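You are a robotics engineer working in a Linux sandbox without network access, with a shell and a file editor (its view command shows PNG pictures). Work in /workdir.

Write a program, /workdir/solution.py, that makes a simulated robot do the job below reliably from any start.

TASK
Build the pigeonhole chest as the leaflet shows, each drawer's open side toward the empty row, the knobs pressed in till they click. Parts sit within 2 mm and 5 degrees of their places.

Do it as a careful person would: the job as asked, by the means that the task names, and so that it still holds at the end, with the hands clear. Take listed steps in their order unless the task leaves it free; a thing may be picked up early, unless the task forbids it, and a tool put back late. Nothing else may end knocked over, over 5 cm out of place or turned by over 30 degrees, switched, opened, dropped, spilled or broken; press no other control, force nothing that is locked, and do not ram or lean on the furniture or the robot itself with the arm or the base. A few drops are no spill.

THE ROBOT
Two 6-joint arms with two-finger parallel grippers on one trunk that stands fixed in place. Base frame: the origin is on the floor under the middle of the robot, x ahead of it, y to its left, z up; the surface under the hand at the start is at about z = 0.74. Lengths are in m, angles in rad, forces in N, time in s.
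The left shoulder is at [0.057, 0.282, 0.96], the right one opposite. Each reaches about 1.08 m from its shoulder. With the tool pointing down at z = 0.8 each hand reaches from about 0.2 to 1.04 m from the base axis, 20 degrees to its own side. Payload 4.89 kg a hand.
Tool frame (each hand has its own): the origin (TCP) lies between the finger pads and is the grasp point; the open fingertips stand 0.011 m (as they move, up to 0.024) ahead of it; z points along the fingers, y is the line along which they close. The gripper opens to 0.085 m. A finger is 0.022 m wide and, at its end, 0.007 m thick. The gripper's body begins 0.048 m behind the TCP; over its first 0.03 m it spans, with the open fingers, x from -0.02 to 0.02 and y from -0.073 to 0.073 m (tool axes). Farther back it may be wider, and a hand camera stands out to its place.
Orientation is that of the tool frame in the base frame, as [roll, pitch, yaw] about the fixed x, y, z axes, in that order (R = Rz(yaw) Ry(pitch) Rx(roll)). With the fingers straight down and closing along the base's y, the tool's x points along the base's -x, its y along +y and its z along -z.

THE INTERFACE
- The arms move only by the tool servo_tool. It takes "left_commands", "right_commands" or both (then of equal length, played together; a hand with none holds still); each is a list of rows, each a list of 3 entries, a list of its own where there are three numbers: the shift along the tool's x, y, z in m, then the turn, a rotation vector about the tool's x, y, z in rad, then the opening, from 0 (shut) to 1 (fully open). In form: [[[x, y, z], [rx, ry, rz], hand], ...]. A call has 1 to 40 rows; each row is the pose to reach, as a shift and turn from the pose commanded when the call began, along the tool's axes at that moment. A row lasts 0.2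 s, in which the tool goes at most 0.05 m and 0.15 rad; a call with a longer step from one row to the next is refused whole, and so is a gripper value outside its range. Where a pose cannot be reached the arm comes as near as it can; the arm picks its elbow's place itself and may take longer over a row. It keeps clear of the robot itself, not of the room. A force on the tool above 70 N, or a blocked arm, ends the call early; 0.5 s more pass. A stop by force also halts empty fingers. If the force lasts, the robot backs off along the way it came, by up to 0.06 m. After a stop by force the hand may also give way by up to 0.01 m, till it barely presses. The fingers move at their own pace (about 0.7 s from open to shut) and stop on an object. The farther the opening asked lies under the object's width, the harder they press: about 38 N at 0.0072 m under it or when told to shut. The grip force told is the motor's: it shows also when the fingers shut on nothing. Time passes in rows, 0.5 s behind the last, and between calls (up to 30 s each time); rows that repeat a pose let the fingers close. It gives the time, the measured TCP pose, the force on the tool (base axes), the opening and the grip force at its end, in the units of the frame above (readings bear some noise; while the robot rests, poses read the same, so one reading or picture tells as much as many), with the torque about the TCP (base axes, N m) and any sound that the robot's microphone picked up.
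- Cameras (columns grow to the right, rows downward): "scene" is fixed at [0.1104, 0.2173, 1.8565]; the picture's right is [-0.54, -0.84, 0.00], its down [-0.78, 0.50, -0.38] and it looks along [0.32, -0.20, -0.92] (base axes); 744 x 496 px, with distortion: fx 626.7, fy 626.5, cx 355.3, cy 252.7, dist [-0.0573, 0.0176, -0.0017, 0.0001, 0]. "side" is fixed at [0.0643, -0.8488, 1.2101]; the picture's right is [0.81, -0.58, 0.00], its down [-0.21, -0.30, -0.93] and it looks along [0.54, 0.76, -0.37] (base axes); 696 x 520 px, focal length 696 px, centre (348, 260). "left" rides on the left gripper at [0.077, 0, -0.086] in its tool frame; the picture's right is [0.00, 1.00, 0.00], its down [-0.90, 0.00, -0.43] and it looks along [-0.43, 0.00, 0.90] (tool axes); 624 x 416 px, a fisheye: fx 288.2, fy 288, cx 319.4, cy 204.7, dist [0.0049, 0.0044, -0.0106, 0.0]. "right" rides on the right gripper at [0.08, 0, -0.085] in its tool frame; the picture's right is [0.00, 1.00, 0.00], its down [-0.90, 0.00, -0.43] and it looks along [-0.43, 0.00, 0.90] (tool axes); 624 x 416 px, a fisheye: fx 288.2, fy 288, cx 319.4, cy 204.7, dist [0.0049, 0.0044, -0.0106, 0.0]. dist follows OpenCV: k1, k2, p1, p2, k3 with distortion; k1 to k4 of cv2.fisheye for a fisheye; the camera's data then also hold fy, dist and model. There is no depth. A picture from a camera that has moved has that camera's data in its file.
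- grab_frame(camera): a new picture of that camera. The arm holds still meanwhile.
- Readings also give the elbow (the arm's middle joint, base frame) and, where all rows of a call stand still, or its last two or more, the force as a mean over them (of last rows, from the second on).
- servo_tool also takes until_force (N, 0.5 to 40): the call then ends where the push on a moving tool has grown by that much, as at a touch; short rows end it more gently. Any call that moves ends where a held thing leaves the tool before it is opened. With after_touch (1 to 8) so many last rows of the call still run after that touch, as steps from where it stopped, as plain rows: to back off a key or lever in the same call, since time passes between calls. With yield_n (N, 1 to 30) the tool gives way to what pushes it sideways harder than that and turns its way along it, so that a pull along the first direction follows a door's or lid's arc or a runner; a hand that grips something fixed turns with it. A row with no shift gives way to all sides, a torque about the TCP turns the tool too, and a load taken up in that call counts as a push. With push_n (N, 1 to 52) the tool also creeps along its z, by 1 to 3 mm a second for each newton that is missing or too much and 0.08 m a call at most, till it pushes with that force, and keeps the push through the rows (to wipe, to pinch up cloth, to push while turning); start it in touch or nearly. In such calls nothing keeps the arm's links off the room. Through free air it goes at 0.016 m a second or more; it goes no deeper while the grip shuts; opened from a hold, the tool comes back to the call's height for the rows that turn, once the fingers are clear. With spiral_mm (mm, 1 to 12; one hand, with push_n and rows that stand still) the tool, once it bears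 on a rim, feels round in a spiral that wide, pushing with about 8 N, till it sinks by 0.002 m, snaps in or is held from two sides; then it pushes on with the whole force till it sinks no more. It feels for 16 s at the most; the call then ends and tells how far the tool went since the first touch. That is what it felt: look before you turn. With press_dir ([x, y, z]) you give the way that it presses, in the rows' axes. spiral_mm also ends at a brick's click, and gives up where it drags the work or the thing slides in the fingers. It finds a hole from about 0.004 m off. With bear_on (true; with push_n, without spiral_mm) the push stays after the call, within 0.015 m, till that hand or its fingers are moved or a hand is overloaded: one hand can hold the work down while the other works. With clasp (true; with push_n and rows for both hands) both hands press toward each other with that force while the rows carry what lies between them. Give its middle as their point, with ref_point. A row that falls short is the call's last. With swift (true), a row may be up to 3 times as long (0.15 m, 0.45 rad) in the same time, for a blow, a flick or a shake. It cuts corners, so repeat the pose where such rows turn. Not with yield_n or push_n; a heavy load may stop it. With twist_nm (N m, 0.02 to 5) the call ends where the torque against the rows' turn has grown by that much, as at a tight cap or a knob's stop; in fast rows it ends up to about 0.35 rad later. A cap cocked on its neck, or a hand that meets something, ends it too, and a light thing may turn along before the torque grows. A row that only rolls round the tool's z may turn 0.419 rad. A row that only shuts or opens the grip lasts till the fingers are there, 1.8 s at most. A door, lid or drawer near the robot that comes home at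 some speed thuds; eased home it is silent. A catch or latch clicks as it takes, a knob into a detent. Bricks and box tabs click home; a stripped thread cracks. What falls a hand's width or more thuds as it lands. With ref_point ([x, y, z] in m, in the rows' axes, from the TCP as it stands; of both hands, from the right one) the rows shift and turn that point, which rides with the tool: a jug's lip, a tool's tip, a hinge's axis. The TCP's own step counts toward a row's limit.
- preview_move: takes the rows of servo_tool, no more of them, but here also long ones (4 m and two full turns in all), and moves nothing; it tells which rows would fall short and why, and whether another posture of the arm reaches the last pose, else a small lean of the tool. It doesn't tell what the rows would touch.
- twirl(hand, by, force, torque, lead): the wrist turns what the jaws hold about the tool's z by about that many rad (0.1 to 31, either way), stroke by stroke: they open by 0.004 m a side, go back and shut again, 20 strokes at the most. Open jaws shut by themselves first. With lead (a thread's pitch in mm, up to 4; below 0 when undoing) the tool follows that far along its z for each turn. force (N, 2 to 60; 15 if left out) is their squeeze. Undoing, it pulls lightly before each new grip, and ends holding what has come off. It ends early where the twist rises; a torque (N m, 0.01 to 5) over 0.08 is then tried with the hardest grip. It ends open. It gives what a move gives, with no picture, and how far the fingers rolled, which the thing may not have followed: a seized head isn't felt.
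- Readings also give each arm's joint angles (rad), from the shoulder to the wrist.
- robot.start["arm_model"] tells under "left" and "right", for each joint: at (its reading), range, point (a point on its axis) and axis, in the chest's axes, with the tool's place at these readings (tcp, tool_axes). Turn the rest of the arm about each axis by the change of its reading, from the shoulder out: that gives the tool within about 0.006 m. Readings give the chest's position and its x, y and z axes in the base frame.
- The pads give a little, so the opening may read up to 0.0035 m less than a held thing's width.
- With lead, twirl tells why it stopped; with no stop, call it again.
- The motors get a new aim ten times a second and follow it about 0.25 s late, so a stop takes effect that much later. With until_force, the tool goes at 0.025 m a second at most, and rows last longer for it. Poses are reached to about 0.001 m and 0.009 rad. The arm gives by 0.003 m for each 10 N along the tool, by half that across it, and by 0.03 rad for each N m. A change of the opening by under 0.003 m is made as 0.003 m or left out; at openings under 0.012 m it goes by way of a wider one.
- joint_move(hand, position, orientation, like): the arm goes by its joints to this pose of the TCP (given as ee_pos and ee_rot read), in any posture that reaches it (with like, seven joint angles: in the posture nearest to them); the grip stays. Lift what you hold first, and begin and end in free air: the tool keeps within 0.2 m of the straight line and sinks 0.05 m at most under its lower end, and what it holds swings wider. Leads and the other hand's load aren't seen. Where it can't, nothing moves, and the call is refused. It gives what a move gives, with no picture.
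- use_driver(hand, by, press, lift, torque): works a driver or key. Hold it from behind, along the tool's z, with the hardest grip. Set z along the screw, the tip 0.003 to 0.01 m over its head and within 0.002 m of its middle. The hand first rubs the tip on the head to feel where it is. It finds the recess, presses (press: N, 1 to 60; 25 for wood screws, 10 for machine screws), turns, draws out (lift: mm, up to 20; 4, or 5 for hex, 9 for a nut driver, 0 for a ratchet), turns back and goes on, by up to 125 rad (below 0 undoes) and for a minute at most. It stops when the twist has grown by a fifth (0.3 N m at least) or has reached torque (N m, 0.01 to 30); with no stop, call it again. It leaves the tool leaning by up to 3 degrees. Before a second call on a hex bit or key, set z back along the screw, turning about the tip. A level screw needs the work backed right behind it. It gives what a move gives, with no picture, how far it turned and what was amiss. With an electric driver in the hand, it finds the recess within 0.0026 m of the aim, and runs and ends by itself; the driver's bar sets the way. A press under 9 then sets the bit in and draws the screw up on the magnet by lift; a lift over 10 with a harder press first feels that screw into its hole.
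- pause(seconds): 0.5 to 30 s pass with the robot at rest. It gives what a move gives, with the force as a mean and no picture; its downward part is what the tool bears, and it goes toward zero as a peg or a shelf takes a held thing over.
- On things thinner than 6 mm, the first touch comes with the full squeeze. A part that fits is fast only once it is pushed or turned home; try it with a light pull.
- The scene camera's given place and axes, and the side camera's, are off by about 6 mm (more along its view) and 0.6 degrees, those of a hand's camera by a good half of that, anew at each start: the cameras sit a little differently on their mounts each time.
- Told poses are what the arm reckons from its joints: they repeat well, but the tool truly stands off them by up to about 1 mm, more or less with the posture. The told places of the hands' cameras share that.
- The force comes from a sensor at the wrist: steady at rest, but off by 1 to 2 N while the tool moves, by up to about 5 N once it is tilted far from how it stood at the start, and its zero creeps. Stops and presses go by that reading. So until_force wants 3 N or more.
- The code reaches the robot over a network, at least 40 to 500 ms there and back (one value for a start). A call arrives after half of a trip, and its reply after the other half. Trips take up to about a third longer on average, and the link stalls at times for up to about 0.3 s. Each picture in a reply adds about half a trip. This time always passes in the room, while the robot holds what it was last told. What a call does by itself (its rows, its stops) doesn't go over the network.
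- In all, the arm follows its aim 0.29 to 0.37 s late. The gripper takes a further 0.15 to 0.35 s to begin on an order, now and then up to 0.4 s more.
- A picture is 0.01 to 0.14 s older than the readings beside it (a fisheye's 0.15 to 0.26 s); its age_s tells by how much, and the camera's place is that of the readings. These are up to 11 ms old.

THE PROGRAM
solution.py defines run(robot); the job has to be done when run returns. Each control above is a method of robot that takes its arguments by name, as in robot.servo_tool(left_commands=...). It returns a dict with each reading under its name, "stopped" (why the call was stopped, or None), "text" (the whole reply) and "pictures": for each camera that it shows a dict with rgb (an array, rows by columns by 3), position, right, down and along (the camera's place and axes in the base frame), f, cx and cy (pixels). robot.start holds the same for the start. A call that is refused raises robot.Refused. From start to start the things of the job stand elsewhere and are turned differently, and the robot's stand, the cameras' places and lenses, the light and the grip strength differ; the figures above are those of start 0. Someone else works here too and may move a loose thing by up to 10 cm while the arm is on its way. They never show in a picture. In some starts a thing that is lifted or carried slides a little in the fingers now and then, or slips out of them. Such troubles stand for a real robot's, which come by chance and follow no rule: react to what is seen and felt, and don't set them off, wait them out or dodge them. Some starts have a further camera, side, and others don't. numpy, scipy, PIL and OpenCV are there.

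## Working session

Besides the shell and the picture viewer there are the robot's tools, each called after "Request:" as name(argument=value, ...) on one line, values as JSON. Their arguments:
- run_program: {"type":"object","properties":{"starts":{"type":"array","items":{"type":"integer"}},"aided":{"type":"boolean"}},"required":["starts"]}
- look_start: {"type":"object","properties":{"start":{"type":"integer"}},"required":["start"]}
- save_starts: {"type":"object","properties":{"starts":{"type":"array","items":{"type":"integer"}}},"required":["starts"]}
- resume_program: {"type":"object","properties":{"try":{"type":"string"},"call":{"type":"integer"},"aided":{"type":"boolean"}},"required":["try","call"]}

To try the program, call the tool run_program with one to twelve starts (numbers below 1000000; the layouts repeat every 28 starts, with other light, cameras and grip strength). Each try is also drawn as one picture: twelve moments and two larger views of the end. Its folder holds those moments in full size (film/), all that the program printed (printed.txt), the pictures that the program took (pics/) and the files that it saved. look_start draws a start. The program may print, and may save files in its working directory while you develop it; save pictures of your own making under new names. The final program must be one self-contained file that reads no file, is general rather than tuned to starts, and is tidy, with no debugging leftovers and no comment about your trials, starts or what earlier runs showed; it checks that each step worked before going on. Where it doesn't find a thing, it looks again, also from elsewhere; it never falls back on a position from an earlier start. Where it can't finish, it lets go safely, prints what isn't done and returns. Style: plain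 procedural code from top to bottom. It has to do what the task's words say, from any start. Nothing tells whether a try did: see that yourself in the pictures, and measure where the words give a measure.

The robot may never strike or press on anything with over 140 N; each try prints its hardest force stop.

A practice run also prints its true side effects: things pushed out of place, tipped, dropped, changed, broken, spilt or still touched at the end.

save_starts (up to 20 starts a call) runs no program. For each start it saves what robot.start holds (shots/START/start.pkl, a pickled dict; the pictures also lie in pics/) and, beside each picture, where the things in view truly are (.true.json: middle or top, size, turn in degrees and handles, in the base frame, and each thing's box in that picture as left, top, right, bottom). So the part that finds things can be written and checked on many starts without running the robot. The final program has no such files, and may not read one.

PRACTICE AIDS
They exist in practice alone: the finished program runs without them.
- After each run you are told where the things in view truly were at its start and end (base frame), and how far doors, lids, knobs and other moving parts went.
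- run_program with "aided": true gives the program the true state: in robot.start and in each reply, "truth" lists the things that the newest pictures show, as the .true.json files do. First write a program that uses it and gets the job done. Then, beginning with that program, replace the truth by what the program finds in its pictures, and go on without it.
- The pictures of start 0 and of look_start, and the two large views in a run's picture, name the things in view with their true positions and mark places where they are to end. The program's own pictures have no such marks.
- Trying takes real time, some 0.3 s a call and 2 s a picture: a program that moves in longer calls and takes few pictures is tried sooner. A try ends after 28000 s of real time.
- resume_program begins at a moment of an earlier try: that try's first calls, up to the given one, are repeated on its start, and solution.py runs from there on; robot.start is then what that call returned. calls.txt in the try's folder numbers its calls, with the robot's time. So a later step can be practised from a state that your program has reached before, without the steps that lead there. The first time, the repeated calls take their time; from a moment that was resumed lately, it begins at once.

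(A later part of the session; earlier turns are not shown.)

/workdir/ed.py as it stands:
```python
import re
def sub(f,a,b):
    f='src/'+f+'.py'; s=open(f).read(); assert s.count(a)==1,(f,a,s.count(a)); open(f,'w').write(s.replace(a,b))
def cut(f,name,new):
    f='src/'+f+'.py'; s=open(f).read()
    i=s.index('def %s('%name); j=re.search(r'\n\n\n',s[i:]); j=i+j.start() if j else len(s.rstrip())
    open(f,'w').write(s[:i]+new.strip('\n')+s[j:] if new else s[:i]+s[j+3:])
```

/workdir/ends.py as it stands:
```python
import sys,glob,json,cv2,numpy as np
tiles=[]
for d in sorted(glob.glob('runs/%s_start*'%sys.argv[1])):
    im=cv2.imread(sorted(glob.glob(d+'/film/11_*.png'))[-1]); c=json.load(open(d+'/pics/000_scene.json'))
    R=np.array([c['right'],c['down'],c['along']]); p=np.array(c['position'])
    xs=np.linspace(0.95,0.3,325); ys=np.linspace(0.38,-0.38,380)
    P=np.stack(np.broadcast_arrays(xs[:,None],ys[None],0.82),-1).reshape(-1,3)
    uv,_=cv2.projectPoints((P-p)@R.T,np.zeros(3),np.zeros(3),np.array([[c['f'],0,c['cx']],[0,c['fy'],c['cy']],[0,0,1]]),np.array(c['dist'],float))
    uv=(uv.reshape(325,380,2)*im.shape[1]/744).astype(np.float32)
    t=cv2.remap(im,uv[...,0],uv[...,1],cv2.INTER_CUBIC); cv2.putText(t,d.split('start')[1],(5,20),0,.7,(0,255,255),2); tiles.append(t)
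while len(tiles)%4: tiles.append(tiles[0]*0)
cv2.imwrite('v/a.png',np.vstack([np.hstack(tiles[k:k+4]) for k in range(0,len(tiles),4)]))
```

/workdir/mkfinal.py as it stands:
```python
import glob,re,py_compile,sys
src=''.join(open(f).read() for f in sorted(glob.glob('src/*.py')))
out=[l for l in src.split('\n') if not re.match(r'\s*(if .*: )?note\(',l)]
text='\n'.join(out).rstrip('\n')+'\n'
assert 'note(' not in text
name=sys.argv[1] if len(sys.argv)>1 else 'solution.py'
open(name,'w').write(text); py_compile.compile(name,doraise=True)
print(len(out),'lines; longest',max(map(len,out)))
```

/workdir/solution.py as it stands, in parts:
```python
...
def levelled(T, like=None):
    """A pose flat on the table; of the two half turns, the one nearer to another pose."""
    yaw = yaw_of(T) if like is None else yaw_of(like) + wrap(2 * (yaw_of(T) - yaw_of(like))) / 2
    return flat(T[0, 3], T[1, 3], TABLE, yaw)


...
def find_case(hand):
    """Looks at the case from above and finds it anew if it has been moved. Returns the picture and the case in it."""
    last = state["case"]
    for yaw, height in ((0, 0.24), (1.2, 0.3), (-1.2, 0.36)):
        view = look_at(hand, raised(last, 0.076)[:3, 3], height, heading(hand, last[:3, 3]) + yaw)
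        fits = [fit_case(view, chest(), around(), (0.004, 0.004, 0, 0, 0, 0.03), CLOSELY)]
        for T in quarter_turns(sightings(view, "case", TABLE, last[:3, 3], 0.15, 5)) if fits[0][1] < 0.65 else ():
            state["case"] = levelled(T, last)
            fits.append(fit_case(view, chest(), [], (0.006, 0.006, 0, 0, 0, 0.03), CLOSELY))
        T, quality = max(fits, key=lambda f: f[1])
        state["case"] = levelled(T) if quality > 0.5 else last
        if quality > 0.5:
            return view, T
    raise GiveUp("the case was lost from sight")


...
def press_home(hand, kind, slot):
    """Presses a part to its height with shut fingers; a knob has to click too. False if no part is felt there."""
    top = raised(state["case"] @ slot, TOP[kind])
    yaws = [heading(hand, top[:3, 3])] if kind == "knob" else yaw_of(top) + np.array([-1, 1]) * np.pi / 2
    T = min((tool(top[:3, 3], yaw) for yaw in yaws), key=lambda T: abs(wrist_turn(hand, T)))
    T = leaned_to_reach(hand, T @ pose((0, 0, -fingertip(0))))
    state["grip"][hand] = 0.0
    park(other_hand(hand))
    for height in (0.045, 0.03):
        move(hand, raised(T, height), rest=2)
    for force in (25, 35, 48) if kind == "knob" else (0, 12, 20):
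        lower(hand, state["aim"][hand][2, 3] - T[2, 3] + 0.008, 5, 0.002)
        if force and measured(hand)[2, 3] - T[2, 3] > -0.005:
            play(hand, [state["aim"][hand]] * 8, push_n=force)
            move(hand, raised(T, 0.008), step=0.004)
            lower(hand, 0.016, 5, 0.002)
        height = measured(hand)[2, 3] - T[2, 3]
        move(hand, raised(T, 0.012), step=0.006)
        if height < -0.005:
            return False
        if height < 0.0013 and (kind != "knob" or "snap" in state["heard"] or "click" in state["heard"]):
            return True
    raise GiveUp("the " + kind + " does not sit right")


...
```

View /workdir/v/a.png

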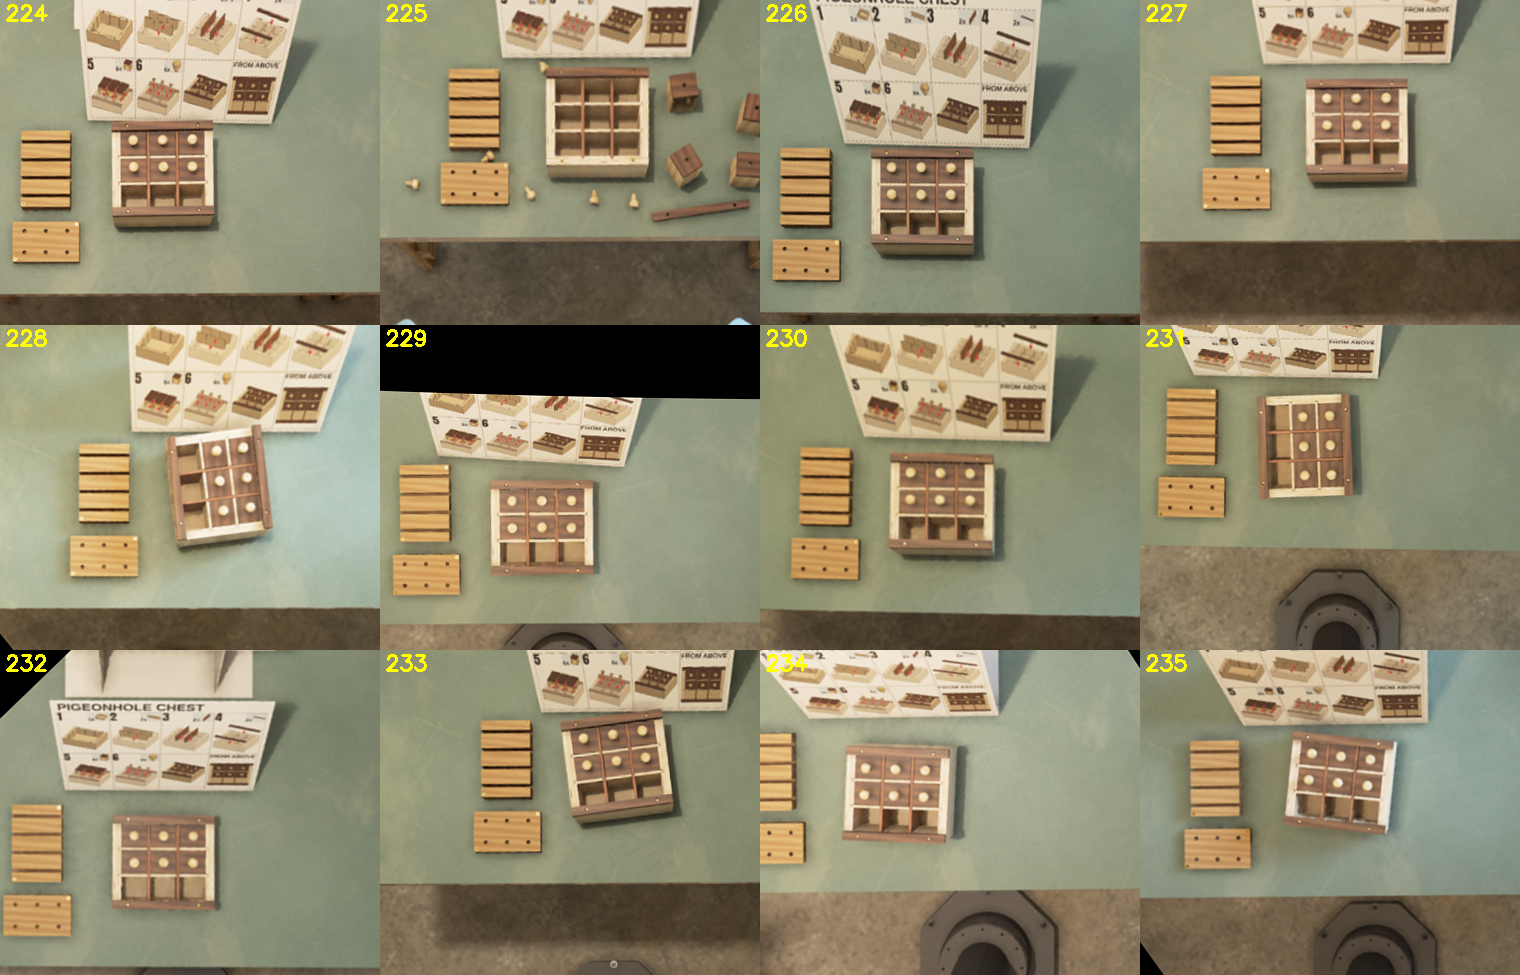

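```bash
cd /workdir; python - <<'E'
from ed import *
sub('g_fit','''    for force in (25, 35, 48) if kind == "knob" else (0, 12, 20):
''','''    forces = (25, 35, 48) if kind == "knob" else (0, 12, 20)
    for force, allowed in zip(forces, (0.0013, 0.002, 0.0027)):    # the arm's own reckoning is a millimetre off
''')
sub('g_fit','''        if height < 0.0013 and (kind''','''        if height < allowed and (kind''')
sub('e_scene','''    for yaw, height in ((0, 0.24), (1.2, 0.3), (-1.2, 0.36)):''','''    for yaw, height, least in ((0, 0.24, 0.5), (1.2, 0.3, 0.5), (-1.2, 0.36, 0.5), (0.5, 0.22, 0.42)):''')
sub('e_scene','''levelled(T) if quality > 0.5 else last
        if quality > 0.5:''','''levelled(T) if quality > least else last
        if quality > least:''')
E
python mkfinal.py; diff solution.py final_050.py; rm -rf src_053; cp -r src src_053; cp solution.py final_053.py
```

```text
1791 lines; longest 120
1006c1006
<     for yaw, height, least in ((0, 0.24, 0.5), (1.2, 0.3, 0.5), (-1.2, 0.36, 0.5), (0.5, 0.22, 0.42)):
---
>     for yaw, height in ((0, 0.24), (1.2, 0.3), (-1.2, 0.36)):
1013,1014c1013,1014
<         state["case"] = levelled(T) if quality > least else last
<         if quality > least:
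---
>         state["case"] = levelled(T) if quality > 0.5 else last
>         if quality > 0.5:
1675,1676c1675
<     forces = (25, 35, 48) if kind == "knob" else (0, 12, 20)
<     for force, allowed in zip(forces, (0.0013, 0.002, 0.0027)):    # the arm's own reckoning is a millimetre off
---
>     for force in (25, 35, 48) if kind == "knob" else (0, 12, 20):
1686c1685
<         if height < allowed and (kind != "knob" or "snap" in state["heard"] or "click" in state["heard"]):
---
>         if height < 0.0013 and (kind != "knob" or "snap" in state["heard"] or "click" in state["heard"]):
```

Request:
run_program(starts=[225,236,237,238,239,240,241,242,243,244,245,246])

```text
start 225: the program ran to its end; ended at 1605 s after 634 calls; force stops 0; side effects: none; picture: runs/053_start225/film.png
truly, at the start (base frame, m): pigeonhole case middle [0.675, -0.05, 0.782], turned -90.0 degrees; slotted shelf middle [0.66, 0.22, 0.781], turned -90.0 degrees; slotted shelf middle [0.7, 0.22, 0.781], turned -90.0 degrees; slotted upright middle [0.74, 0.22, 0.781], turned -90.0 degrees; slotted upright middle [0.78, 0.22, 0.781], turned -90.0 degrees; small drawer middle [0.587, -0.239, 0.775], turned 32.0 degrees; small drawer middle [0.578, -0.374, 0.775], turned 86.0 degrees; small drawer middle [0.63, -0.484, 0.775], turned -141.0 degrees; small drawer middle [0.697, -0.389, 0.775], turned -11.0 degrees; small drawer middle [0.745, -0.506, 0.775], turned -17.0 degrees; small drawer middle [0.745, -0.235, 0.775], turned -82.0 degrees; edge strip middle [0.458, 0.084, 0.745], turned 88.0 degrees; edge strip middle [0.501, -0.281, 0.745], turned -82.0 degrees; maple knob middle [0.617, 0.192, 0.75], turned 124.0 degrees; maple knob middle [0.522,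 -0.132, 0.75], turned 3.0 degrees; maple knob middle [0.54, 0.099, 0.75], turned 35.0 degrees
truly, at the end (base frame, m): pigeonhole case middle [0.675, -0.051, 0.782], turned -90.0 degrees; slotted shelf middle [0.703, -0.051, 0.781], turned -90.0 degrees; slotted shelf middle [0.647, -0.051, 0.781], turned -90.0 degrees; slotted upright middle [0.675, -0.081, 0.781], turned 0.0 degrees; slotted upright middle [0.675, -0.02, 0.781], turned 0.0 degrees; small drawer middle [0.675, 0.011, 0.781], turned -90.0 degrees; small drawer middle [0.732, 0.011, 0.781], turned -90.0 degrees; small drawer middle [0.731, -0.051, 0.781], turned -90.0 degrees; small drawer middle [0.675, -0.05, 0.781], turned -90.0 degrees; small drawer middle [0.676, -0.112, 0.781], turned -90.0 degrees; small drawer middle [0.731, -0.112, 0.781], turned -90.0 degrees; edge strip middle [0.766, -0.05, 0.821], turned 90.0 degrees; edge strip middle [0.586, -0.051, 0.821], turned -90.0 degrees; maple knob middle [0.675, 0.011, 0.823], turned 151.0 degrees; maple knob middle [0.732, 0.011, 0.823], turned 137.0 degrees; maple knob middle [0.731, -0.051, 0.823], turned 133.0 degrees
Trouble with the drawer: the part is not where it was.

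start 236: the program ran to its end; ended at 1822 s after 641 calls; force stops 0; side effects: none; picture: runs/053_start236/film.png
truly, at the start (base frame, m): pigeonhole case middle [0.695, -0.012, 0.782], turned -89.0 degrees; slotted shelf middle [0.66, 0.27, 0.781], turned -90.0 degrees; slotted shelf middle [0.7, 0.27, 0.781], turned -90.0 degrees; slotted upright middle [0.74, 0.27, 0.781], turned -90.0 degrees; slotted upright middle [0.78, 0.27, 0.781], turned -90.0 degrees; small drawer middle [0.672, -0.385, 0.775], turned 179.0 degrees; small drawer middle [0.582, -0.199, 0.775], turned 176.0 degrees; small drawer middle [0.647, -0.296, 0.775], turned 51.0 degrees; small drawer middle [0.753, -0.191, 0.775], turned -73.0 degrees; small drawer middle [0.908, -0.345, 0.775], turned 27.0 degrees; small drawer middle [0.649, -0.474, 0.775], turned -121.0 degrees; edge strip middle [0.56, 0.045, 0.745], turned -87.0 degrees; edge strip middle [0.516, -0.329, 0.745], turned -93.0 degrees; maple knob middle [0.694, 0.145, 0.75], turned 26.0 degrees; maple knob middle [0.75, 0.389, 0.75], turned 84.0 degrees; maple knob middle [0.502, 0.107, 0.75], turned 43.0 degrees
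truly, at the end (base frame, m): pigeonhole case middle [0.695, -0.012, 0.782], turned -89.0 degrees; slotted shelf middle [0.723, -0.011, 0.781], turned -89.0 degrees; slotted shelf middle [0.666, -0.012, 0.781], turned -89.0 degrees; slotted upright middle [0.695, -0.043, 0.781], turned 1.0 degrees; slotted upright middle [0.694, 0.019, 0.781], turned 1.0 degrees; small drawer middle [0.694, -0.013, 0.781], turned -89.0 degrees; small drawer middle [0.693, 0.05, 0.781], turned -89.0 degrees; small drawer middle [0.751, -0.011, 0.781], turned -89.0 degrees; small drawer middle [0.752, -0.072, 0.781], turned -89.0 degrees; small drawer middle [0.697, -0.074, 0.781], turned -88.0 degrees; small drawer middle [0.749, 0.052, 0.781], turned -89.0 degrees; edge strip middle [0.605, -0.014, 0.821], turned -89.0 degrees; edge strip middle [0.785, -0.01, 0.821], turned 91.0 degrees; maple knob middle [0.693, 0.05, 0.823], turned 152.0 degrees; maple knob middle [0.751, -0.011, 0.823], turned 136.0 degrees; maple knob middle [0.697, -0.074, 0.823], turned -10.0 degrees
Trouble with the drawer: the part slipped out of the fingers.
Trouble with the knob: the part slipped out of the fingers.

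start 237: the program ran to its end; ended at 1851 s after 663 calls; force stops 0; side effects: none; picture: runs/053_start237/film.png
truly, at the start (base frame, m): pigeonhole case middle [0.675, -0.05, 0.782], turned -90.0 degrees; slotted shelf middle [0.66, 0.22, 0.781], turned -90.0 degrees; slotted shelf middle [0.7, 0.22, 0.781], turned -90.0 degrees; slotted upright middle [0.74, 0.22, 0.781], turned -90.0 degrees; slotted upright middle [0.78, 0.22, 0.781], turned -90.0 degrees; small drawer middle [0.505, -0.08, 0.775], turned 71.0 degrees; small drawer middle [0.607, -0.294, 0.775], turned 38.0 degrees; small drawer middle [0.627, -0.393, 0.775], turned 45.0 degrees; small drawer middle [0.731, -0.221, 0.775], turned -169.0 degrees; small drawer middle [0.723, -0.445, 0.775], turned 153.0 degrees; small drawer middle [0.882, -0.36, 0.775], turned 11.0 degrees; edge strip middle [0.687, 0.093, 0.745], turned -1.0 degrees; edge strip middle [0.545, -0.295, 0.745], turned -90.0 degrees; maple knob middle [0.827, 0.217, 0.75], turned 146.0 degrees; maple knob middle [0.621, 0.212, 0.756], turned -24.0 degrees; maple knob middle [0.501, 0.157, 0.75], turned -113.0 degrees
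truly, at the end (base frame, m): pigeonhole case middle [0.675, -0.051, 0.782], turned -90.0 degrees; slotted shelf middle [0.703, -0.05, 0.781], turned -90.0 degrees; slotted shelf middle [0.647, -0.051, 0.781], turned -90.0 degrees; slotted upright middle [0.675, -0.082, 0.781], turned 0.0 degrees; slotted upright middle [0.675, -0.019, 0.781], turned 0.0 degrees; small drawer middle [0.731, -0.05, 0.781], turned -90.0 degrees; small drawer middle [0.731, -0.113, 0.781], turned -90.0 degrees; small drawer middle [0.731, 0.012, 0.781], turned -90.0 degrees; small drawer middle [0.675, -0.05, 0.781], turned -90.0 degrees; small drawer middle [0.675, 0.012, 0.781], turned -90.0 degrees; small drawer middle [0.675, -0.112, 0.781], turned -90.0 degrees; edge strip middle [0.585, -0.051, 0.821], turned -90.0 degrees; edge strip middle [0.766, -0.051, 0.821], turned -90.0 degrees; maple knob middle [0.675, -0.112, 0.823], turned 163.0 degrees; maple knob middle [0.731, 0.012, 0.823], turned 136.0 degrees; maple knob middle [0.675, 0.012, 0.823], turned 155.0 degrees
Trouble with the knob: the part is not where it was.

start 238: the program ran to its end; ended at 1939 s after 702 calls; force stops 0; side effects: none; picture: runs/053_start238/film.png
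truly, at the start (base frame, m): pigeonhole case middle [0.516, -0.106, 0.782], turned -98.0 degrees; slotted shelf middle [0.51, 0.17, 0.781], turned -90.0 degrees; slotted shelf middle [0.55, 0.17, 0.781], turned -90.0 degrees; slotted upright middle [0.59, 0.17, 0.781], turned -90.0 degrees; slotted upright middle [0.63, 0.17, 0.781], turned -90.0 degrees; small drawer middle [0.639, -0.589, 0.775], turned 5.0 degrees; small drawer middle [0.58, -0.284, 0.775], turned -51.0 degrees; small drawer middle [0.637, -0.392, 0.775], turned -18.0 degrees; small drawer middle [0.523, -0.45, 0.775], turned 91.0 degrees; small drawer middle [0.463, -0.542, 0.775], turned 47.0 degrees; small drawer middle [0.723, -0.416, 0.775], turned -160.0 degrees; edge strip middle [0.346, -0.122, 0.745], turned -101.0 degrees; edge strip middle [0.366, -0.416, 0.745], turned 81.0 degrees; maple knob middle [0.439, 0.291, 0.75], turned 155.0 degrees; maple knob middle [0.337, 0.069, 0.75], turned 40.0 degrees; maple knob middle [0.35, 0.31, 0.75], turned 15.0 degrees
truly, at the end (base frame, m): pigeonhole case middle [0.516, -0.106, 0.782], turned -98.0 degrees; slotted shelf middle [0.543, -0.109, 0.781], turned -98.0 degrees; slotted shelf middle [0.488, -0.102, 0.781], turned -98.0 degrees; slotted upright middle [0.511, -0.136, 0.781], turned 172.0 degrees; slotted upright middle [0.52, -0.075, 0.781], turned 172.0 degrees; small drawer middle [0.524, -0.044, 0.781], turned -98.0 degrees; small drawer middle [0.572, -0.113, 0.781], turned -98.0 degrees; small drawer middle [0.515, -0.105, 0.781], turned -98.0 degrees; small drawer middle [0.563, -0.175, 0.781], turned -98.0 degrees; small drawer middle [0.58, -0.052, 0.781], turned -98.0 degrees; small drawer middle [0.506, -0.167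, 0.781], turned -98.0 degrees; edge strip middle [0.426, -0.093, 0.821], turned -98.0 degrees; edge strip middle [0.605, -0.118, 0.821], turned -98.0 degrees; maple knob middle [0.563, -0.175, 0.823], turned 115.0 degrees; maple knob middle [0.58, -0.052, 0.823], turned 130.0 degrees; maple knob middle [0.506, -0.167, 0.823], turned 134.0 degrees
Trouble with the drawer: the part is not where it was.
Trouble with the drawer: the part slipped out of the fingers.

start 239: the program ran to its end; ended at 1864 s after 665 calls; force stops 0; side effects: none; picture: runs/053_start239/film.png
truly, at the start (base frame, m): pigeonhole case middle [0.525, -0.05, 0.782], turned -90.0 degrees; slotted shelf middle [0.51, 0.22, 0.781], turned -90.0 degrees; slotted shelf middle [0.55, 0.22, 0.781], turned -90.0 degrees; slotted upright middle [0.59, 0.22, 0.781], turned -90.0 degrees; slotted upright middle [0.63, 0.22, 0.781], turned -90.0 degrees; small drawer middle [0.613, -0.512, 0.775], turned -153.0 degrees; small drawer middle [0.386, -0.527, 0.775], turned 1.0 degrees; small drawer middle [0.445, -0.317, 0.775], turned 138.0 degrees; small drawer middle [0.651, -0.361, 0.775], turned 136.0 degrees; small drawer middle [0.551, -0.245, 0.775], turned 119.0 degrees; small drawer middle [0.561, -0.419, 0.775], turned 2.0 degrees; edge strip middle [0.367, 0.017, 0.745], turned -110.0 degrees; edge strip middle [0.365, -0.314, 0.745], turned -96.0 degrees; maple knob middle [0.471, 0.243, 0.75], turned -64.0 degrees; maple knob middle [0.446, 0.114, 0.75], turned -71.0 degrees; maple knob middle [0.384, 0.311, 0.75], turned 139.0 degrees
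truly, at the end (base frame, m): pigeonhole case middle [0.524, -0.049, 0.782], turned -90.0 degrees; slotted shelf middle [0.552, -0.049, 0.781], turned -90.0 degrees; slotted shelf middle [0.496, -0.048, 0.781], turned -90.0 degrees; slotted upright middle [0.524, -0.017, 0.781], turned 180.0 degrees; slotted upright middle [0.524, -0.079, 0.781], turned 180.0 degrees; small drawer middle [0.58, -0.049, 0.781], turned -90.0 degrees; small drawer middle [0.579, -0.111, 0.781], turned -90.0 degrees; small drawer middle [0.523, -0.11, 0.781], turned -90.0 degrees; small drawer middle [0.524, 0.014, 0.781], turned -90.0 degrees; small drawer middle [0.58, 0.014, 0.781], turned -90.0 degrees; small drawer middle [0.523, -0.048, 0.781], turned -90.0 degrees; edge strip middle [0.434, -0.049, 0.821], turned -91.0 degrees; edge strip middle [0.614, -0.049, 0.821], turned 90.0 degrees; maple knob middle [0.523, -0.11, 0.823], turned 124.0 degrees; maple knob middle [0.58, -0.049, 0.823], turned -137.0 degrees; maple knob middle [0.524, 0.014, 0.823], turned 97.0 degrees

start 240: the program ran to its end; ended at 1637 s after 608 calls; force stops 0; side effects: none; picture: runs/053_start240/film.png
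truly, at the start (base frame, m): pigeonhole case middle [0.635, 0.069, 0.782], turned 84.0 degrees; slotted shelf middle [0.61, 0.32, 0.781], turned -90.0 degrees; slotted shelf middle [0.65, 0.32, 0.781], turned -90.0 degrees; slotted upright middle [0.69, 0.32, 0.781], turned -90.0 degrees; slotted upright middle [0.73, 0.32, 0.781], turned -90.0 degrees; small drawer middle [0.508, -0.099, 0.775], turned 21.0 degrees; small drawer middle [0.544, -0.203, 0.775], turned -171.0 degrees; small drawer middle [0.64, -0.168, 0.775], turned 60.0 degrees; small drawer middle [0.812, -0.299, 0.775], turned 178.0 degrees; small drawer middle [0.585, -0.401, 0.775], turned 21.0 degrees; small drawer middle [0.633, -0.282, 0.775], turned -130.0 degrees; edge strip middle [0.485, 0.061, 0.745], turned 93.0 degrees; edge strip middle [0.452, -0.376, 0.745], turned -97.0 degrees; maple knob middle [0.502, 0.465, 0.75], turned -79.0 degrees; maple knob middle [0.824, 0.296, 0.75], turned 162.0 degrees; maple knob middle [0.495, 0.221, 0.75], turned 47.0 degrees
truly, at the end (base frame, m): pigeonhole case middle [0.635, 0.069, 0.782], turned 84.0 degrees; slotted shelf middle [0.662, 0.066, 0.781], turned 84.0 degrees; slotted shelf middle [0.606, 0.072, 0.781], turned 84.0 degrees; slotted upright middle [0.631, 0.039, 0.781], turned 174.0 degrees; slotted upright middle [0.638, 0.1, 0.781], turned 174.0 degrees; small drawer middle [0.697, 0.125, 0.781], turned -96.0 degrees; small drawer middle [0.641, 0.131, 0.781], turned -96.0 degrees; small drawer middle [0.683, 0.002, 0.781], turned -96.0 degrees; small drawer middle [0.628, 0.008, 0.781], turned -96.0 degrees; small drawer middle [0.634, 0.07, 0.781], turned -96.0 degrees; small drawer middle [0.691, 0.063, 0.781],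 turned -96.0 degrees; edge strip middle [0.545, 0.08, 0.821], turned 84.0 degrees; edge strip middle [0.724, 0.059, 0.821], turned 84.0 degrees; maple knob middle [0.697, 0.125, 0.823], turned 126.0 degrees; maple knob middle [0.628, 0.008, 0.823], turned 106.0 degrees; maple knob middle [0.641, 0.131, 0.823], turned 131.0 degrees

start 241: the program ran to its end; ended at 1668 s after 669 calls; force stops 0; side effects: none; picture: runs/053_start241/film.png
truly, at the start (base frame, m): pigeonhole case middle [0.603, 0.079, 0.782], turned 8.0 degrees; slotted shelf middle [0.56, 0.37, 0.781], turned -90.0 degrees; slotted shelf middle [0.6, 0.37, 0.781], turned -90.0 degrees; slotted upright middle [0.64, 0.37, 0.781], turned -90.0 degrees; slotted upright middle [0.68, 0.37, 0.781], turned -90.0 degrees; small drawer middle [0.661, -0.107, 0.775], turned 74.0 degrees; small drawer middle [0.433, -0.321, 0.775], turned -146.0 degrees; small drawer middle [0.737, -0.318, 0.775], turned -85.0 degrees; small drawer middle [0.55, -0.128, 0.775], turned -63.0 degrees; small drawer middle [0.59, -0.372, 0.775], turned -84.0 degrees; small drawer middle [0.551, -0.273, 0.775], turned 47.0 degrees; edge strip middle [0.383, 0.169, 0.745], turned -93.0 degrees; edge strip middle [0.396, -0.085, 0.745], turned 83.0 degrees; maple knob middle [0.545, 0.511, 0.75], turned 173.0 degrees; maple knob middle [0.526, 0.239, 0.75], turned -45.0 degrees; maple knob middle [0.644, 0.517, 0.75], turned 74.0 degrees
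truly, at the end (base frame, m): pigeonhole case middle [0.602, 0.079, 0.782], turned 8.0 degrees; slotted shelf middle [0.606, 0.051, 0.781], turned -172.0 degrees; slotted shelf middle [0.598, 0.107, 0.781], turned -172.0 degrees; slotted upright middle [0.572, 0.075, 0.781], turned 98.0 degrees; slotted upright middle [0.633, 0.084, 0.781], turned 98.0 degrees; small drawer middle [0.663, 0.088, 0.781], turned -172.0 degrees; small drawer middle [0.602, 0.079, 0.781], turned -172.0 degrees; small drawer middle [0.548, 0.015, 0.781], turned -172.0 degrees; small drawer middle [0.672, 0.033, 0.781], turned -172.0 degrees; small drawer middle [0.61, 0.024, 0.781], turned -172.0 degrees; small drawer middle [0.541, 0.071, 0.781], turned -172.0 degrees; edge strip middle [0.616, -0.01, 0.821], turned -172.0 degrees; edge strip middle [0.589, 0.168, 0.821], turned -172.0 degrees; maple knob middle [0.672, 0.033, 0.823], turned 142.0 degrees; maple knob middle [0.663, 0.088, 0.823], turned 142.0 degrees; maple knob middle [0.61, 0.024, 0.823], turned 148.0 degrees

start 242: the program ran to its end; ended at 1848 s after 686 calls; force stops 0; side effects: none; picture: runs/053_start242/film.png
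truly, at the start (base frame, m): pigeonhole case middle [0.504, -0.01, 0.782], turned 178.0 degrees; slotted shelf middle [0.51, 0.22, 0.781], turned -90.0 degrees; slotted shelf middle [0.55, 0.22, 0.781], turned -90.0 degrees; slotted upright middle [0.59, 0.22, 0.781], turned -90.0 degrees; slotted upright middle [0.63, 0.22, 0.781], turned -90.0 degrees; small drawer middle [0.484, -0.221, 0.775], turned -120.0 degrees; small drawer middle [0.581, -0.566, 0.775], turned -142.0 degrees; small drawer middle [0.525, -0.403, 0.775], turned 77.0 degrees; small drawer middle [0.6, -0.254, 0.775], turned 70.0 degrees; small drawer middle [0.641, -0.358, 0.775], turned 13.0 degrees; small drawer middle [0.432, -0.39, 0.775], turned -110.0 degrees; edge strip middle [0.348, -0.084, 0.745], turned -92.0 degrees; edge strip middle [0.339, -0.328, 0.745], turned -77.0 degrees; maple knob middle [0.338, 0.079, 0.75], turned 78.0 degrees; maple knob middle [0.471, 0.163, 0.75], turned -38.0 degrees; maple knob middle [0.713, 0.245, 0.75], turned -13.0 degrees
truly, at the end (base frame, m): pigeonhole case middle [0.504, -0.01, 0.782], turned 178.0 degrees; slotted shelf middle [0.506, 0.019, 0.781], turned 178.0 degrees; slotted shelf middle [0.503, -0.038, 0.781], turned 178.0 degrees; slotted upright middle [0.536, -0.011, 0.781], turned -92.0 degrees; slotted upright middle [0.474, -0.009, 0.781], turned -92.0 degrees; small drawer middle [0.505, -0.01, 0.781], turned -3.0 degrees; small drawer middle [0.569, 0.044, 0.781], turned -2.0 degrees; small drawer middle [0.445, 0.049, 0.781], turned -2.0 degrees; small drawer middle [0.442, -0.007, 0.781], turned -2.0 degrees; small drawer middle [0.567, -0.012, 0.781], turned -2.0 degrees; small drawer middle [0.506, 0.046,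 0.781], turned -2.0 degrees; edge strip middle [0.5, -0.1, 0.821], turned 178.0 degrees; edge strip middle [0.508, 0.08, 0.821], turned -2.0 degrees; maple knob middle [0.506, 0.046, 0.823], turned -138.0 degrees; maple knob middle [0.505, -0.01, 0.823], turned -177.0 degrees; maple knob middle [0.442, -0.007, 0.823], turned 150.0 degrees
Trouble with the drawer: the part is not where it was.
Trouble with the knob: the knob has turned in the fingers.

start 243: the program ran to its end; ended at 1656 s after 648 calls; force stops 0; side effects: none; picture: runs/053_start243/film.png
truly, at the start (base frame, m): pigeonhole case middle [0.67, -0.059, 0.782], turned -90.0 degrees; slotted shelf middle [0.61, 0.22, 0.781], turned -90.0 degrees; slotted shelf middle [0.65, 0.22, 0.781], turned -90.0 degrees; slotted upright middle [0.69, 0.22, 0.781], turned -90.0 degrees; slotted upright middle [0.73, 0.22, 0.781], turned -90.0 degrees; small drawer middle [0.543, -0.239, 0.775], turned 117.0 degrees; small drawer middle [0.582, -0.442, 0.775], turned -140.0 degrees; small drawer middle [0.689, -0.475, 0.775], turned -90.0 degrees; small drawer middle [0.711, -0.216, 0.775], turned -73.0 degrees; small drawer middle [0.731, -0.352, 0.775], turned 87.0 degrees; small drawer middle [0.481, -0.515, 0.775], turned 11.0 degrees; edge strip middle [0.542, 0.009, 0.745], turned 92.0 degrees; edge strip middle [0.47, -0.288, 0.745], turned 93.0 degrees; maple knob middle [0.428, 0.219, 0.749], turned 124.0 degrees; maple knob middle [0.444, 0.278, 0.75], turned 166.0 degrees; maple knob middle [0.77, 0.195, 0.75], turned -161.0 degrees
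truly, at the end (base frame, m): pigeonhole case middle [0.669, -0.059, 0.782], turned -90.0 degrees; slotted shelf middle [0.697, -0.059, 0.781], turned -90.0 degrees; slotted shelf middle [0.641, -0.059, 0.781], turned -90.0 degrees; slotted upright middle [0.669, -0.029, 0.781], turned 0.0 degrees; slotted upright middle [0.669, -0.09, 0.781], turned 0.0 degrees; small drawer middle [0.725, 0.003, 0.781], turned -90.0 degrees; small drawer middle [0.725, -0.122, 0.781], turned -90.0 degrees; small drawer middle [0.725, -0.059, 0.781], turned -90.0 degrees; small drawer middle [0.669, -0.121, 0.781], turned -90.0 degrees; small drawer middle [0.67, 0.002, 0.781], turned -90.0 degrees; small drawer middle [0.669, -0.059, 0.781], turned -90.0 degrees; edge strip middle [0.58, -0.06, 0.821], turned 90.0 degrees; edge strip middle [0.76, -0.059, 0.821], turned -90.0 degrees; maple knob middle [0.725, -0.122, 0.823], turned -11.0 degrees; maple knob middle [0.669, -0.121, 0.823], turned 105.0 degrees; maple knob middle [0.669, -0.059, 0.823], turned 144.0 degrees

start 244: the program ran to its end; ended at 2128 s after 685 calls; force stops 0; side effects: none; picture: runs/053_start244/film.png
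truly, at the start (base frame, m): pigeonhole case middle [0.66, -0.055, 0.782], turned -89.0 degrees; slotted shelf middle [0.66, 0.22, 0.781], turned -90.0 degrees; slotted shelf middle [0.7, 0.22, 0.781], turned -90.0 degrees; slotted upright middle [0.74, 0.22, 0.781], turned -90.0 degrees; slotted upright middle [0.78, 0.22, 0.781], turned -90.0 degrees; small drawer middle [0.666, -0.318, 0.775], turned -14.0 degrees; small drawer middle [0.796, -0.227, 0.775], turned -84.0 degrees; small drawer middle [0.56, -0.247, 0.775], turned 73.0 degrees; small drawer middle [0.824, -0.454, 0.775], turned 153.0 degrees; small drawer middle [0.879, -0.34, 0.775], turned 53.0 degrees; small drawer middle [0.668, -0.418, 0.775], turned 42.0 degrees; edge strip middle [0.504, -0.018, 0.745], turned -104.0 degrees; edge strip middle [0.518, -0.415, 0.745], turned -64.0 degrees; maple knob middle [0.829, 0.313, 0.75], turned 94.0 degrees; maple knob middle [0.686, 0.36, 0.75], turned -52.0 degrees; maple knob middle [0.586, 0.093, 0.75], turned 89.0 degrees
truly, at the end (base frame, m): pigeonhole case middle [0.66, -0.056, 0.782], turned -89.0 degrees; slotted shelf middle [0.688, -0.055, 0.781], turned -89.0 degrees; slotted shelf middle [0.631, -0.056, 0.781], turned -89.0 degrees; slotted upright middle [0.66, -0.087, 0.781], turned 1.0 degrees; slotted upright middle [0.659, -0.025, 0.781], turned 1.0 degrees; small drawer middle [0.658, 0.006, 0.781], turned -89.0 degrees; small drawer middle [0.716, -0.117, 0.781], turned -89.0 degrees; small drawer middle [0.715, 0.007, 0.781], turned -89.0 degrees; small drawer middle [0.659, -0.056, 0.781], turned -90.0 degrees; small drawer middle [0.66, -0.118, 0.781], turned -89.0 degrees; small drawer middle [0.716, -0.055, 0.781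], turned -89.0 degrees; edge strip middle [0.569, -0.057, 0.821], turned -89.0 degrees; edge strip middle [0.75, -0.054, 0.821], turned 91.0 degrees; maple knob middle [0.716, -0.055, 0.823], turned 155.0 degrees; maple knob middle [0.716, -0.117, 0.823], turned 137.0 degrees; maple knob middle [0.66, -0.118, 0.823], turned 140.0 degrees
Trouble with the knob: the part slipped out of the fingers.

start 245: the program ran to its end; ended at 1718 s after 628 calls; force stops 0; side effects: none; picture: runs/053_start245/film.png
truly, at the start (base frame, m): pigeonhole case middle [0.759, 0.035, 0.782], turned -82.0 degrees; slotted shelf middle [0.71, 0.27, 0.781], turned -90.0 degrees; slotted shelf middle [0.75, 0.27, 0.781], turned -90.0 degrees; slotted upright middle [0.79, 0.27, 0.781], turned -90.0 degrees; slotted upright middle [0.83, 0.27, 0.781], turned -90.0 degrees; small drawer middle [0.954, -0.439, 0.775], turned 63.0 degrees; small drawer middle [0.792, -0.505, 0.775], turned 110.0 degrees; small drawer middle [0.597, -0.203, 0.775], turned 128.0 degrees; small drawer middle [0.724, -0.257, 0.775], turned 154.0 degrees; small drawer middle [0.868, -0.268, 0.775], turned 23.0 degrees; small drawer middle [0.781, -0.158, 0.775], turned -74.0 degrees; edge strip middle [0.563, -0.035, 0.745], turned 81.0 degrees; edge strip middle [0.628, -0.363, 0.745], turned -108.0 degrees; maple knob middle [0.674, 0.194, 0.75], turned -167.0 degrees; maple knob middle [0.539, 0.116, 0.75], turned 47.0 degrees; maple knob middle [0.6, 0.42, 0.75], turned -45.0 degrees
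truly, at the end (base frame, m): pigeonhole case middle [0.759, 0.035, 0.782], turned -82.0 degrees; slotted shelf middle [0.786, 0.039, 0.781], turned -82.0 degrees; slotted shelf middle [0.731, 0.031, 0.781], turned -82.0 degrees; slotted upright middle [0.763, 0.005, 0.781], turned 8.0 degrees; slotted upright middle [0.754, 0.066, 0.781], turned 8.0 degrees; small drawer middle [0.767, -0.026, 0.781], turned -83.0 degrees; small drawer middle [0.822, -0.018, 0.781], turned -82.0 degrees; small drawer middle [0.806, 0.105, 0.781], turned -83.0 degrees; small drawer middle [0.75, 0.097, 0.781], turned -82.0 degrees; small drawer middle [0.758, 0.035, 0.781], turned -82.0 degrees; small drawer middle [0.814, 0.043, 0.781], turned -82.0 degrees; edge strip middle [0.848, 0.047, 0.821], turned 98.0 degrees; edge strip middle [0.669, 0.023, 0.821], turned -82.0 degrees; maple knob middle [0.75, 0.097, 0.823], turned 116.0 degrees; maple knob middle [0.814, 0.043, 0.823], turned 141.0 degrees; maple knob middle [0.806, 0.105, 0.823], turned 140.0 degrees
Trouble with the drawer: the part is not where it was.

start 246: the program ran to its end; ended at 1891 s after 642 calls; force stops 0; side effects: none; picture: runs/053_start246/film.png
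truly, at the start (base frame, m): pigeonhole case middle [0.575, 0.0, 0.782], turned -90.0 degrees; slotted shelf middle [0.56, 0.27, 0.781], turned -90.0 degrees; slotted shelf middle [0.6, 0.27, 0.781], turned -90.0 degrees; slotted upright middle [0.64, 0.27, 0.781], turned -90.0 degrees; slotted upright middle [0.68, 0.27, 0.781], turned -90.0 degrees; small drawer middle [0.538, -0.191, 0.775], turned -31.0 degrees; small drawer middle [0.804, -0.357, 0.775], turned 143.0 degrees; small drawer middle [0.63, -0.411, 0.775], turned 63.0 degrees; small drawer middle [0.626, -0.189, 0.775], turned -92.0 degrees; small drawer middle [0.696, -0.3, 0.775], turned 175.0 degrees; small drawer middle [0.594, -0.314, 0.775], turned -2.0 degrees; edge strip middle [0.429, -0.207, 0.745], turned 103.0 degrees; edge strip middle [0.54, -0.465, 0.745], turned 85.0 degrees; maple knob middle [0.844, 0.255, 0.75], turned 173.0 degrees; maple knob middle [0.466, 0.14, 0.75], turned -157.0 degrees; maple knob middle [0.38, 0.247, 0.75], turned -68.0 degrees
truly, at the end (base frame, m): pigeonhole case middle [0.575, 0.0, 0.782], turned -90.0 degrees; slotted shelf middle [0.603, 0.0, 0.781], turned -90.0 degrees; slotted shelf middle [0.546, 0.0, 0.781], turned -90.0 degrees; slotted upright middle [0.574, -0.031, 0.781], turned 0.0 degrees; slotted upright middle [0.575, 0.031, 0.781], turned 0.0 degrees; small drawer middle [0.631, -0.063, 0.781], turned -90.0 degrees; small drawer middle [0.574, -0.062, 0.781], turned -90.0 degrees; small drawer middle [0.63, 0.062, 0.781], turned -90.0 degrees; small drawer middle [0.631, 0.0, 0.781], turned -90.0 degrees; small drawer middle [0.575, 0.0, 0.781], turned -90.0 degrees; small drawer middle [0.575, 0.062, 0.781], turned -90.0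 degrees; edge strip middle [0.485, 0.001, 0.821], turned 90.0 degrees; edge strip middle [0.665, 0.0, 0.821], turned -90.0 degrees; maple knob middle [0.575, 0.0, 0.823], turned 122.0 degrees; maple knob middle [0.574, -0.062, 0.823], turned 116.0 degrees; maple knob middle [0.631, 0.0, 0.823], turned 102.0 degrees
```

```bash
cd /workdir; python ends.py 053; cmp solution.py runs/053_start246/solution.py && echo same file; cat > chk.py <<'E'
import numpy as np
# end truth in mm/deg: case; 2 shelves; 2 uprights; 6 drawers; 2 strips; 3 knobs (no turn)
D={
225:"675 -51 -90;703 -51 -90;647 -51 -90;675 -81 0;675 -20 0;675 11 -90;732 11 -90;731 -51 -90;675 -50 -90;676 -112 -90;731 -112 -90;766 -50 90;586 -51 -90;675 11;732 11;731 -51",
236:"695 -12 -89;723 -11 -89;666 -12 -89;695 -43 1;694 19 1;694 -13 -89;693 50 -89;751 -11 -89;752 -72 -89;697 -74 -88;749 52 -89;605 -14 -89;785 -10 91;693 50;751 -11;697 -74",
237:"675 -51 -90;703 -50 -90;647 -51 -90;675 -82 0;675 -19 0;731 -50 -90;731 -113 -90;731 12 -90;675 -50 -90;675 12 -90;675 -112 -90;585 -51 -90;766 -51 -90;675 -112;731 12;675 12",
238:"516 -106 -98;543 -109 -98;488 -102 -98;511 -136 172;520 -75 172;524 -44 -98;572 -113 -98;515 -105 -98;563 -175 -98;580 -52 -98;506 -167 -98;426 -93 -98;605 -118 -98;563 -175;580 -52;506 -167",
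239:"524 -49 -90;552 -49 -90;496 -48 -90;524 -17 180;524 -79 180;580 -49 -90;579 -111 -90;523 -110 -90;524 14 -90;580 14 -90;523 -48 -90;434 -49 -91;614 -49 90;523 -110;580 -49;524 14",
240:"635 69 84;662 66 84;606 72 84;631 39 174;638 100 174;697 125 -96;641 131 -96;683 2 -96;628 8 -96;634 70 -96;691 63 -96;545 80 84;724 59 84;697 125;628 8;641 131",
241:"602 79 8;606 51 -172;598 107 -172;572 75 98;633 84 98;663 88 -172;602 79 -172;548 15 -172;672 33 -172;610 24 -172;541 71 -172;616 -10 -172;589 168 -172;672 33;663 88;610 24",
242:"504 -10 178;506 19 178;503 -38 178;536 -11 -92;474 -9 -92;505 -10 -3;569 44 -2;445 49 -2;442 -7 -2;567 -12 -2;506 46 -2;500 -100 178;508 80 -2;506 46;505 -10;442 -7",
243:"669 -59 -90;697 -59 -90;641 -59 -90;669 -29 0;669 -90 0;725 3 -90;725 -122 -90;725 -59 -90;669 -121 -90;670 2 -90;669 -59 -90;580 -60 90;760 -59 -90;725 -122;669 -121;669 -59",
244:"660 -56 -89;688 -55 -89;631 -56 -89;660 -87 1;659 -25 1;658 6 -89;716 -117 -89;715 7 -89;659 -56 -90;660 -118 -89;716 -55 -89;569 -57 -89;750 -54 91;716 -55;716 -117;660 -118",
245:"759 35 -82;786 39 -82;731 31 -82;763 5 8;754 66 8;767 -26 -83;822 -18 -82;806 105 -83;750 97 -82;758 35 -82;814 43 -82;848 47 98;669 23 -82;750 97;814 43;806 105",
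246:"575 0 -90;603 0 -90;546 0 -90;574 -31 0;575 31 0;631 -63 -90;574 -62 -90;630 62 -90;631 0 -90;575 0 -90;575 62 -90;485 1 90;665 0 -90;575 0;574 -62;631 0"}
cells=[(x,y) for x in(-62,0,62) for y in(0,56)]
for s,t in D.items():
    r=[list(map(float,p.split())) for p in t.split(';')]; c=np.array(r[0][:2]); yaw=r[0][2]
    if abs((r[5][2]-yaw+180)%360-180)>90: yaw+=180
    a=np.radians(yaw); R=np.array([[np.cos(a),-np.sin(a)],[np.sin(a),np.cos(a)]]); dp=[];da=[]
    for p,slots,o,per in zip(r[1:],[[(0,28),(0,-28)]]*2+[[(31,0),(-31,0)]]*2+[cells]*6+[[(0,90),(0,-90)]]*2+[cells]*3,[0,0,90,90]+[0]*11,[180]*4+[360]*6+[180]*5):
        dp.append(np.linalg.norm((np.array(p[:2])-c)@R-slots,axis=1).min())
        if len(p)>2: da.append(abs((p[2]-yaw-o+per/2)%per-per/2))
    print(s,'worst %.1f mm, %.0f deg'%(max(dp),max(da)))
E
python chk.py
```

```text
same file
225 worst 1.4 mm, 0 deg
236 worst 1.4 mm, 1 deg
237 worst 1.0 mm, 0 deg
238 worst 1.4 mm, 0 deg
239 worst 1.4 mm, 1 deg
240 worst 1.7 mm, 0 deg
241 worst 1.5 mm, 0 deg
242 worst 1.4 mm, 1 deg
243 worst 1.4 mm, 0 deg
244 worst 1.2 mm, 1 deg
245 worst 1.2 mm, 1 deg
246 worst 1.0 mm, 0 deg
```

View /workdir/v/a.png

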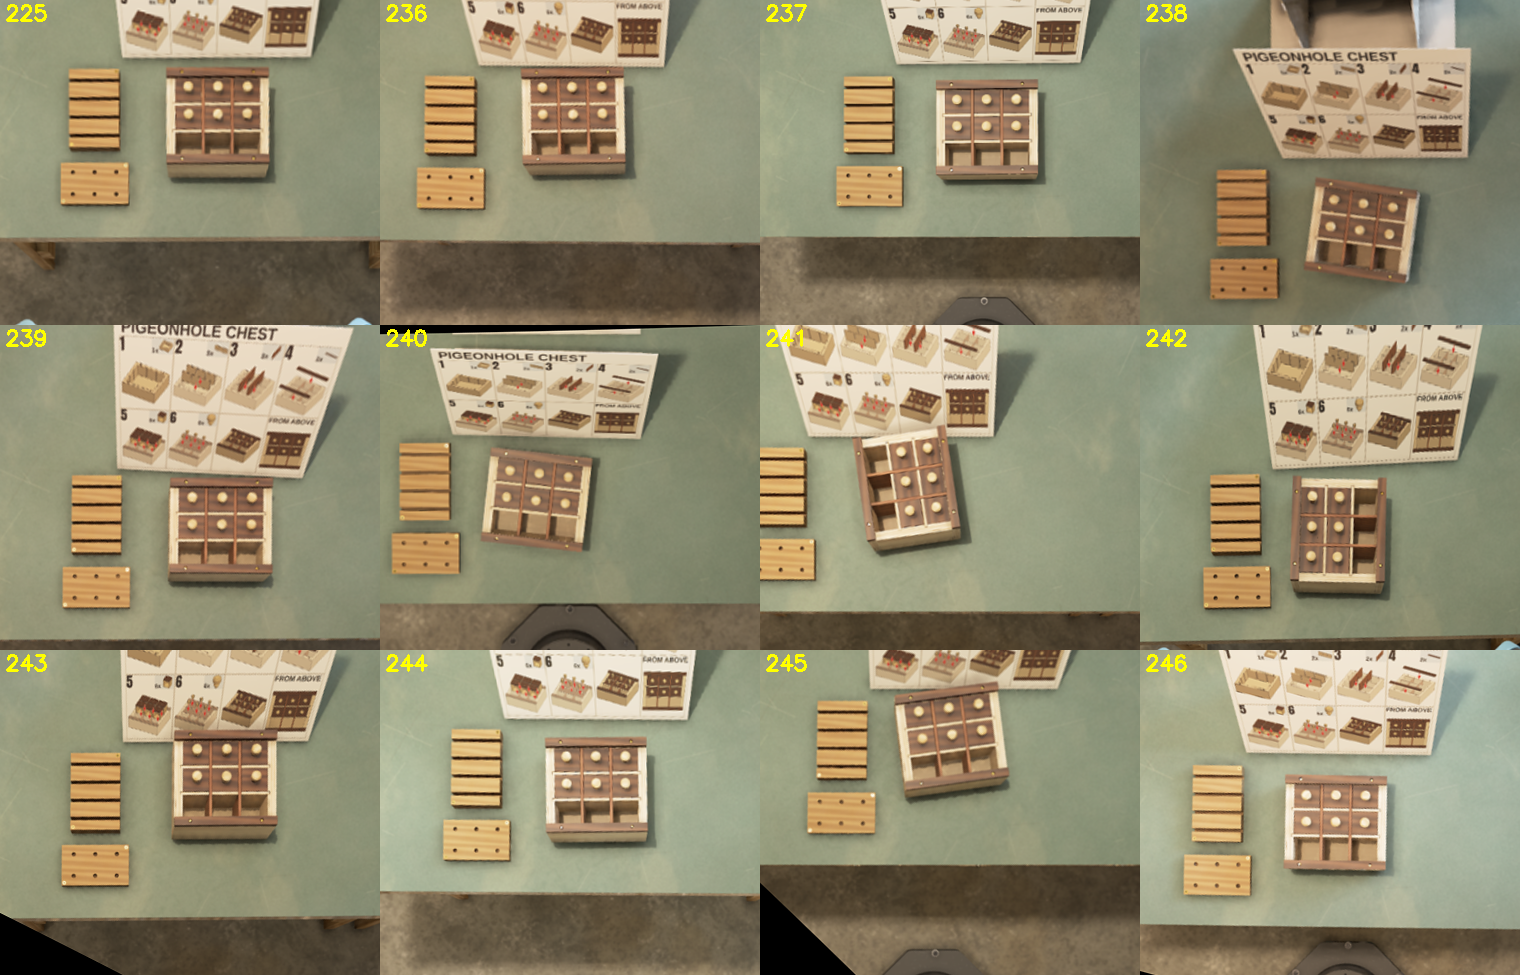

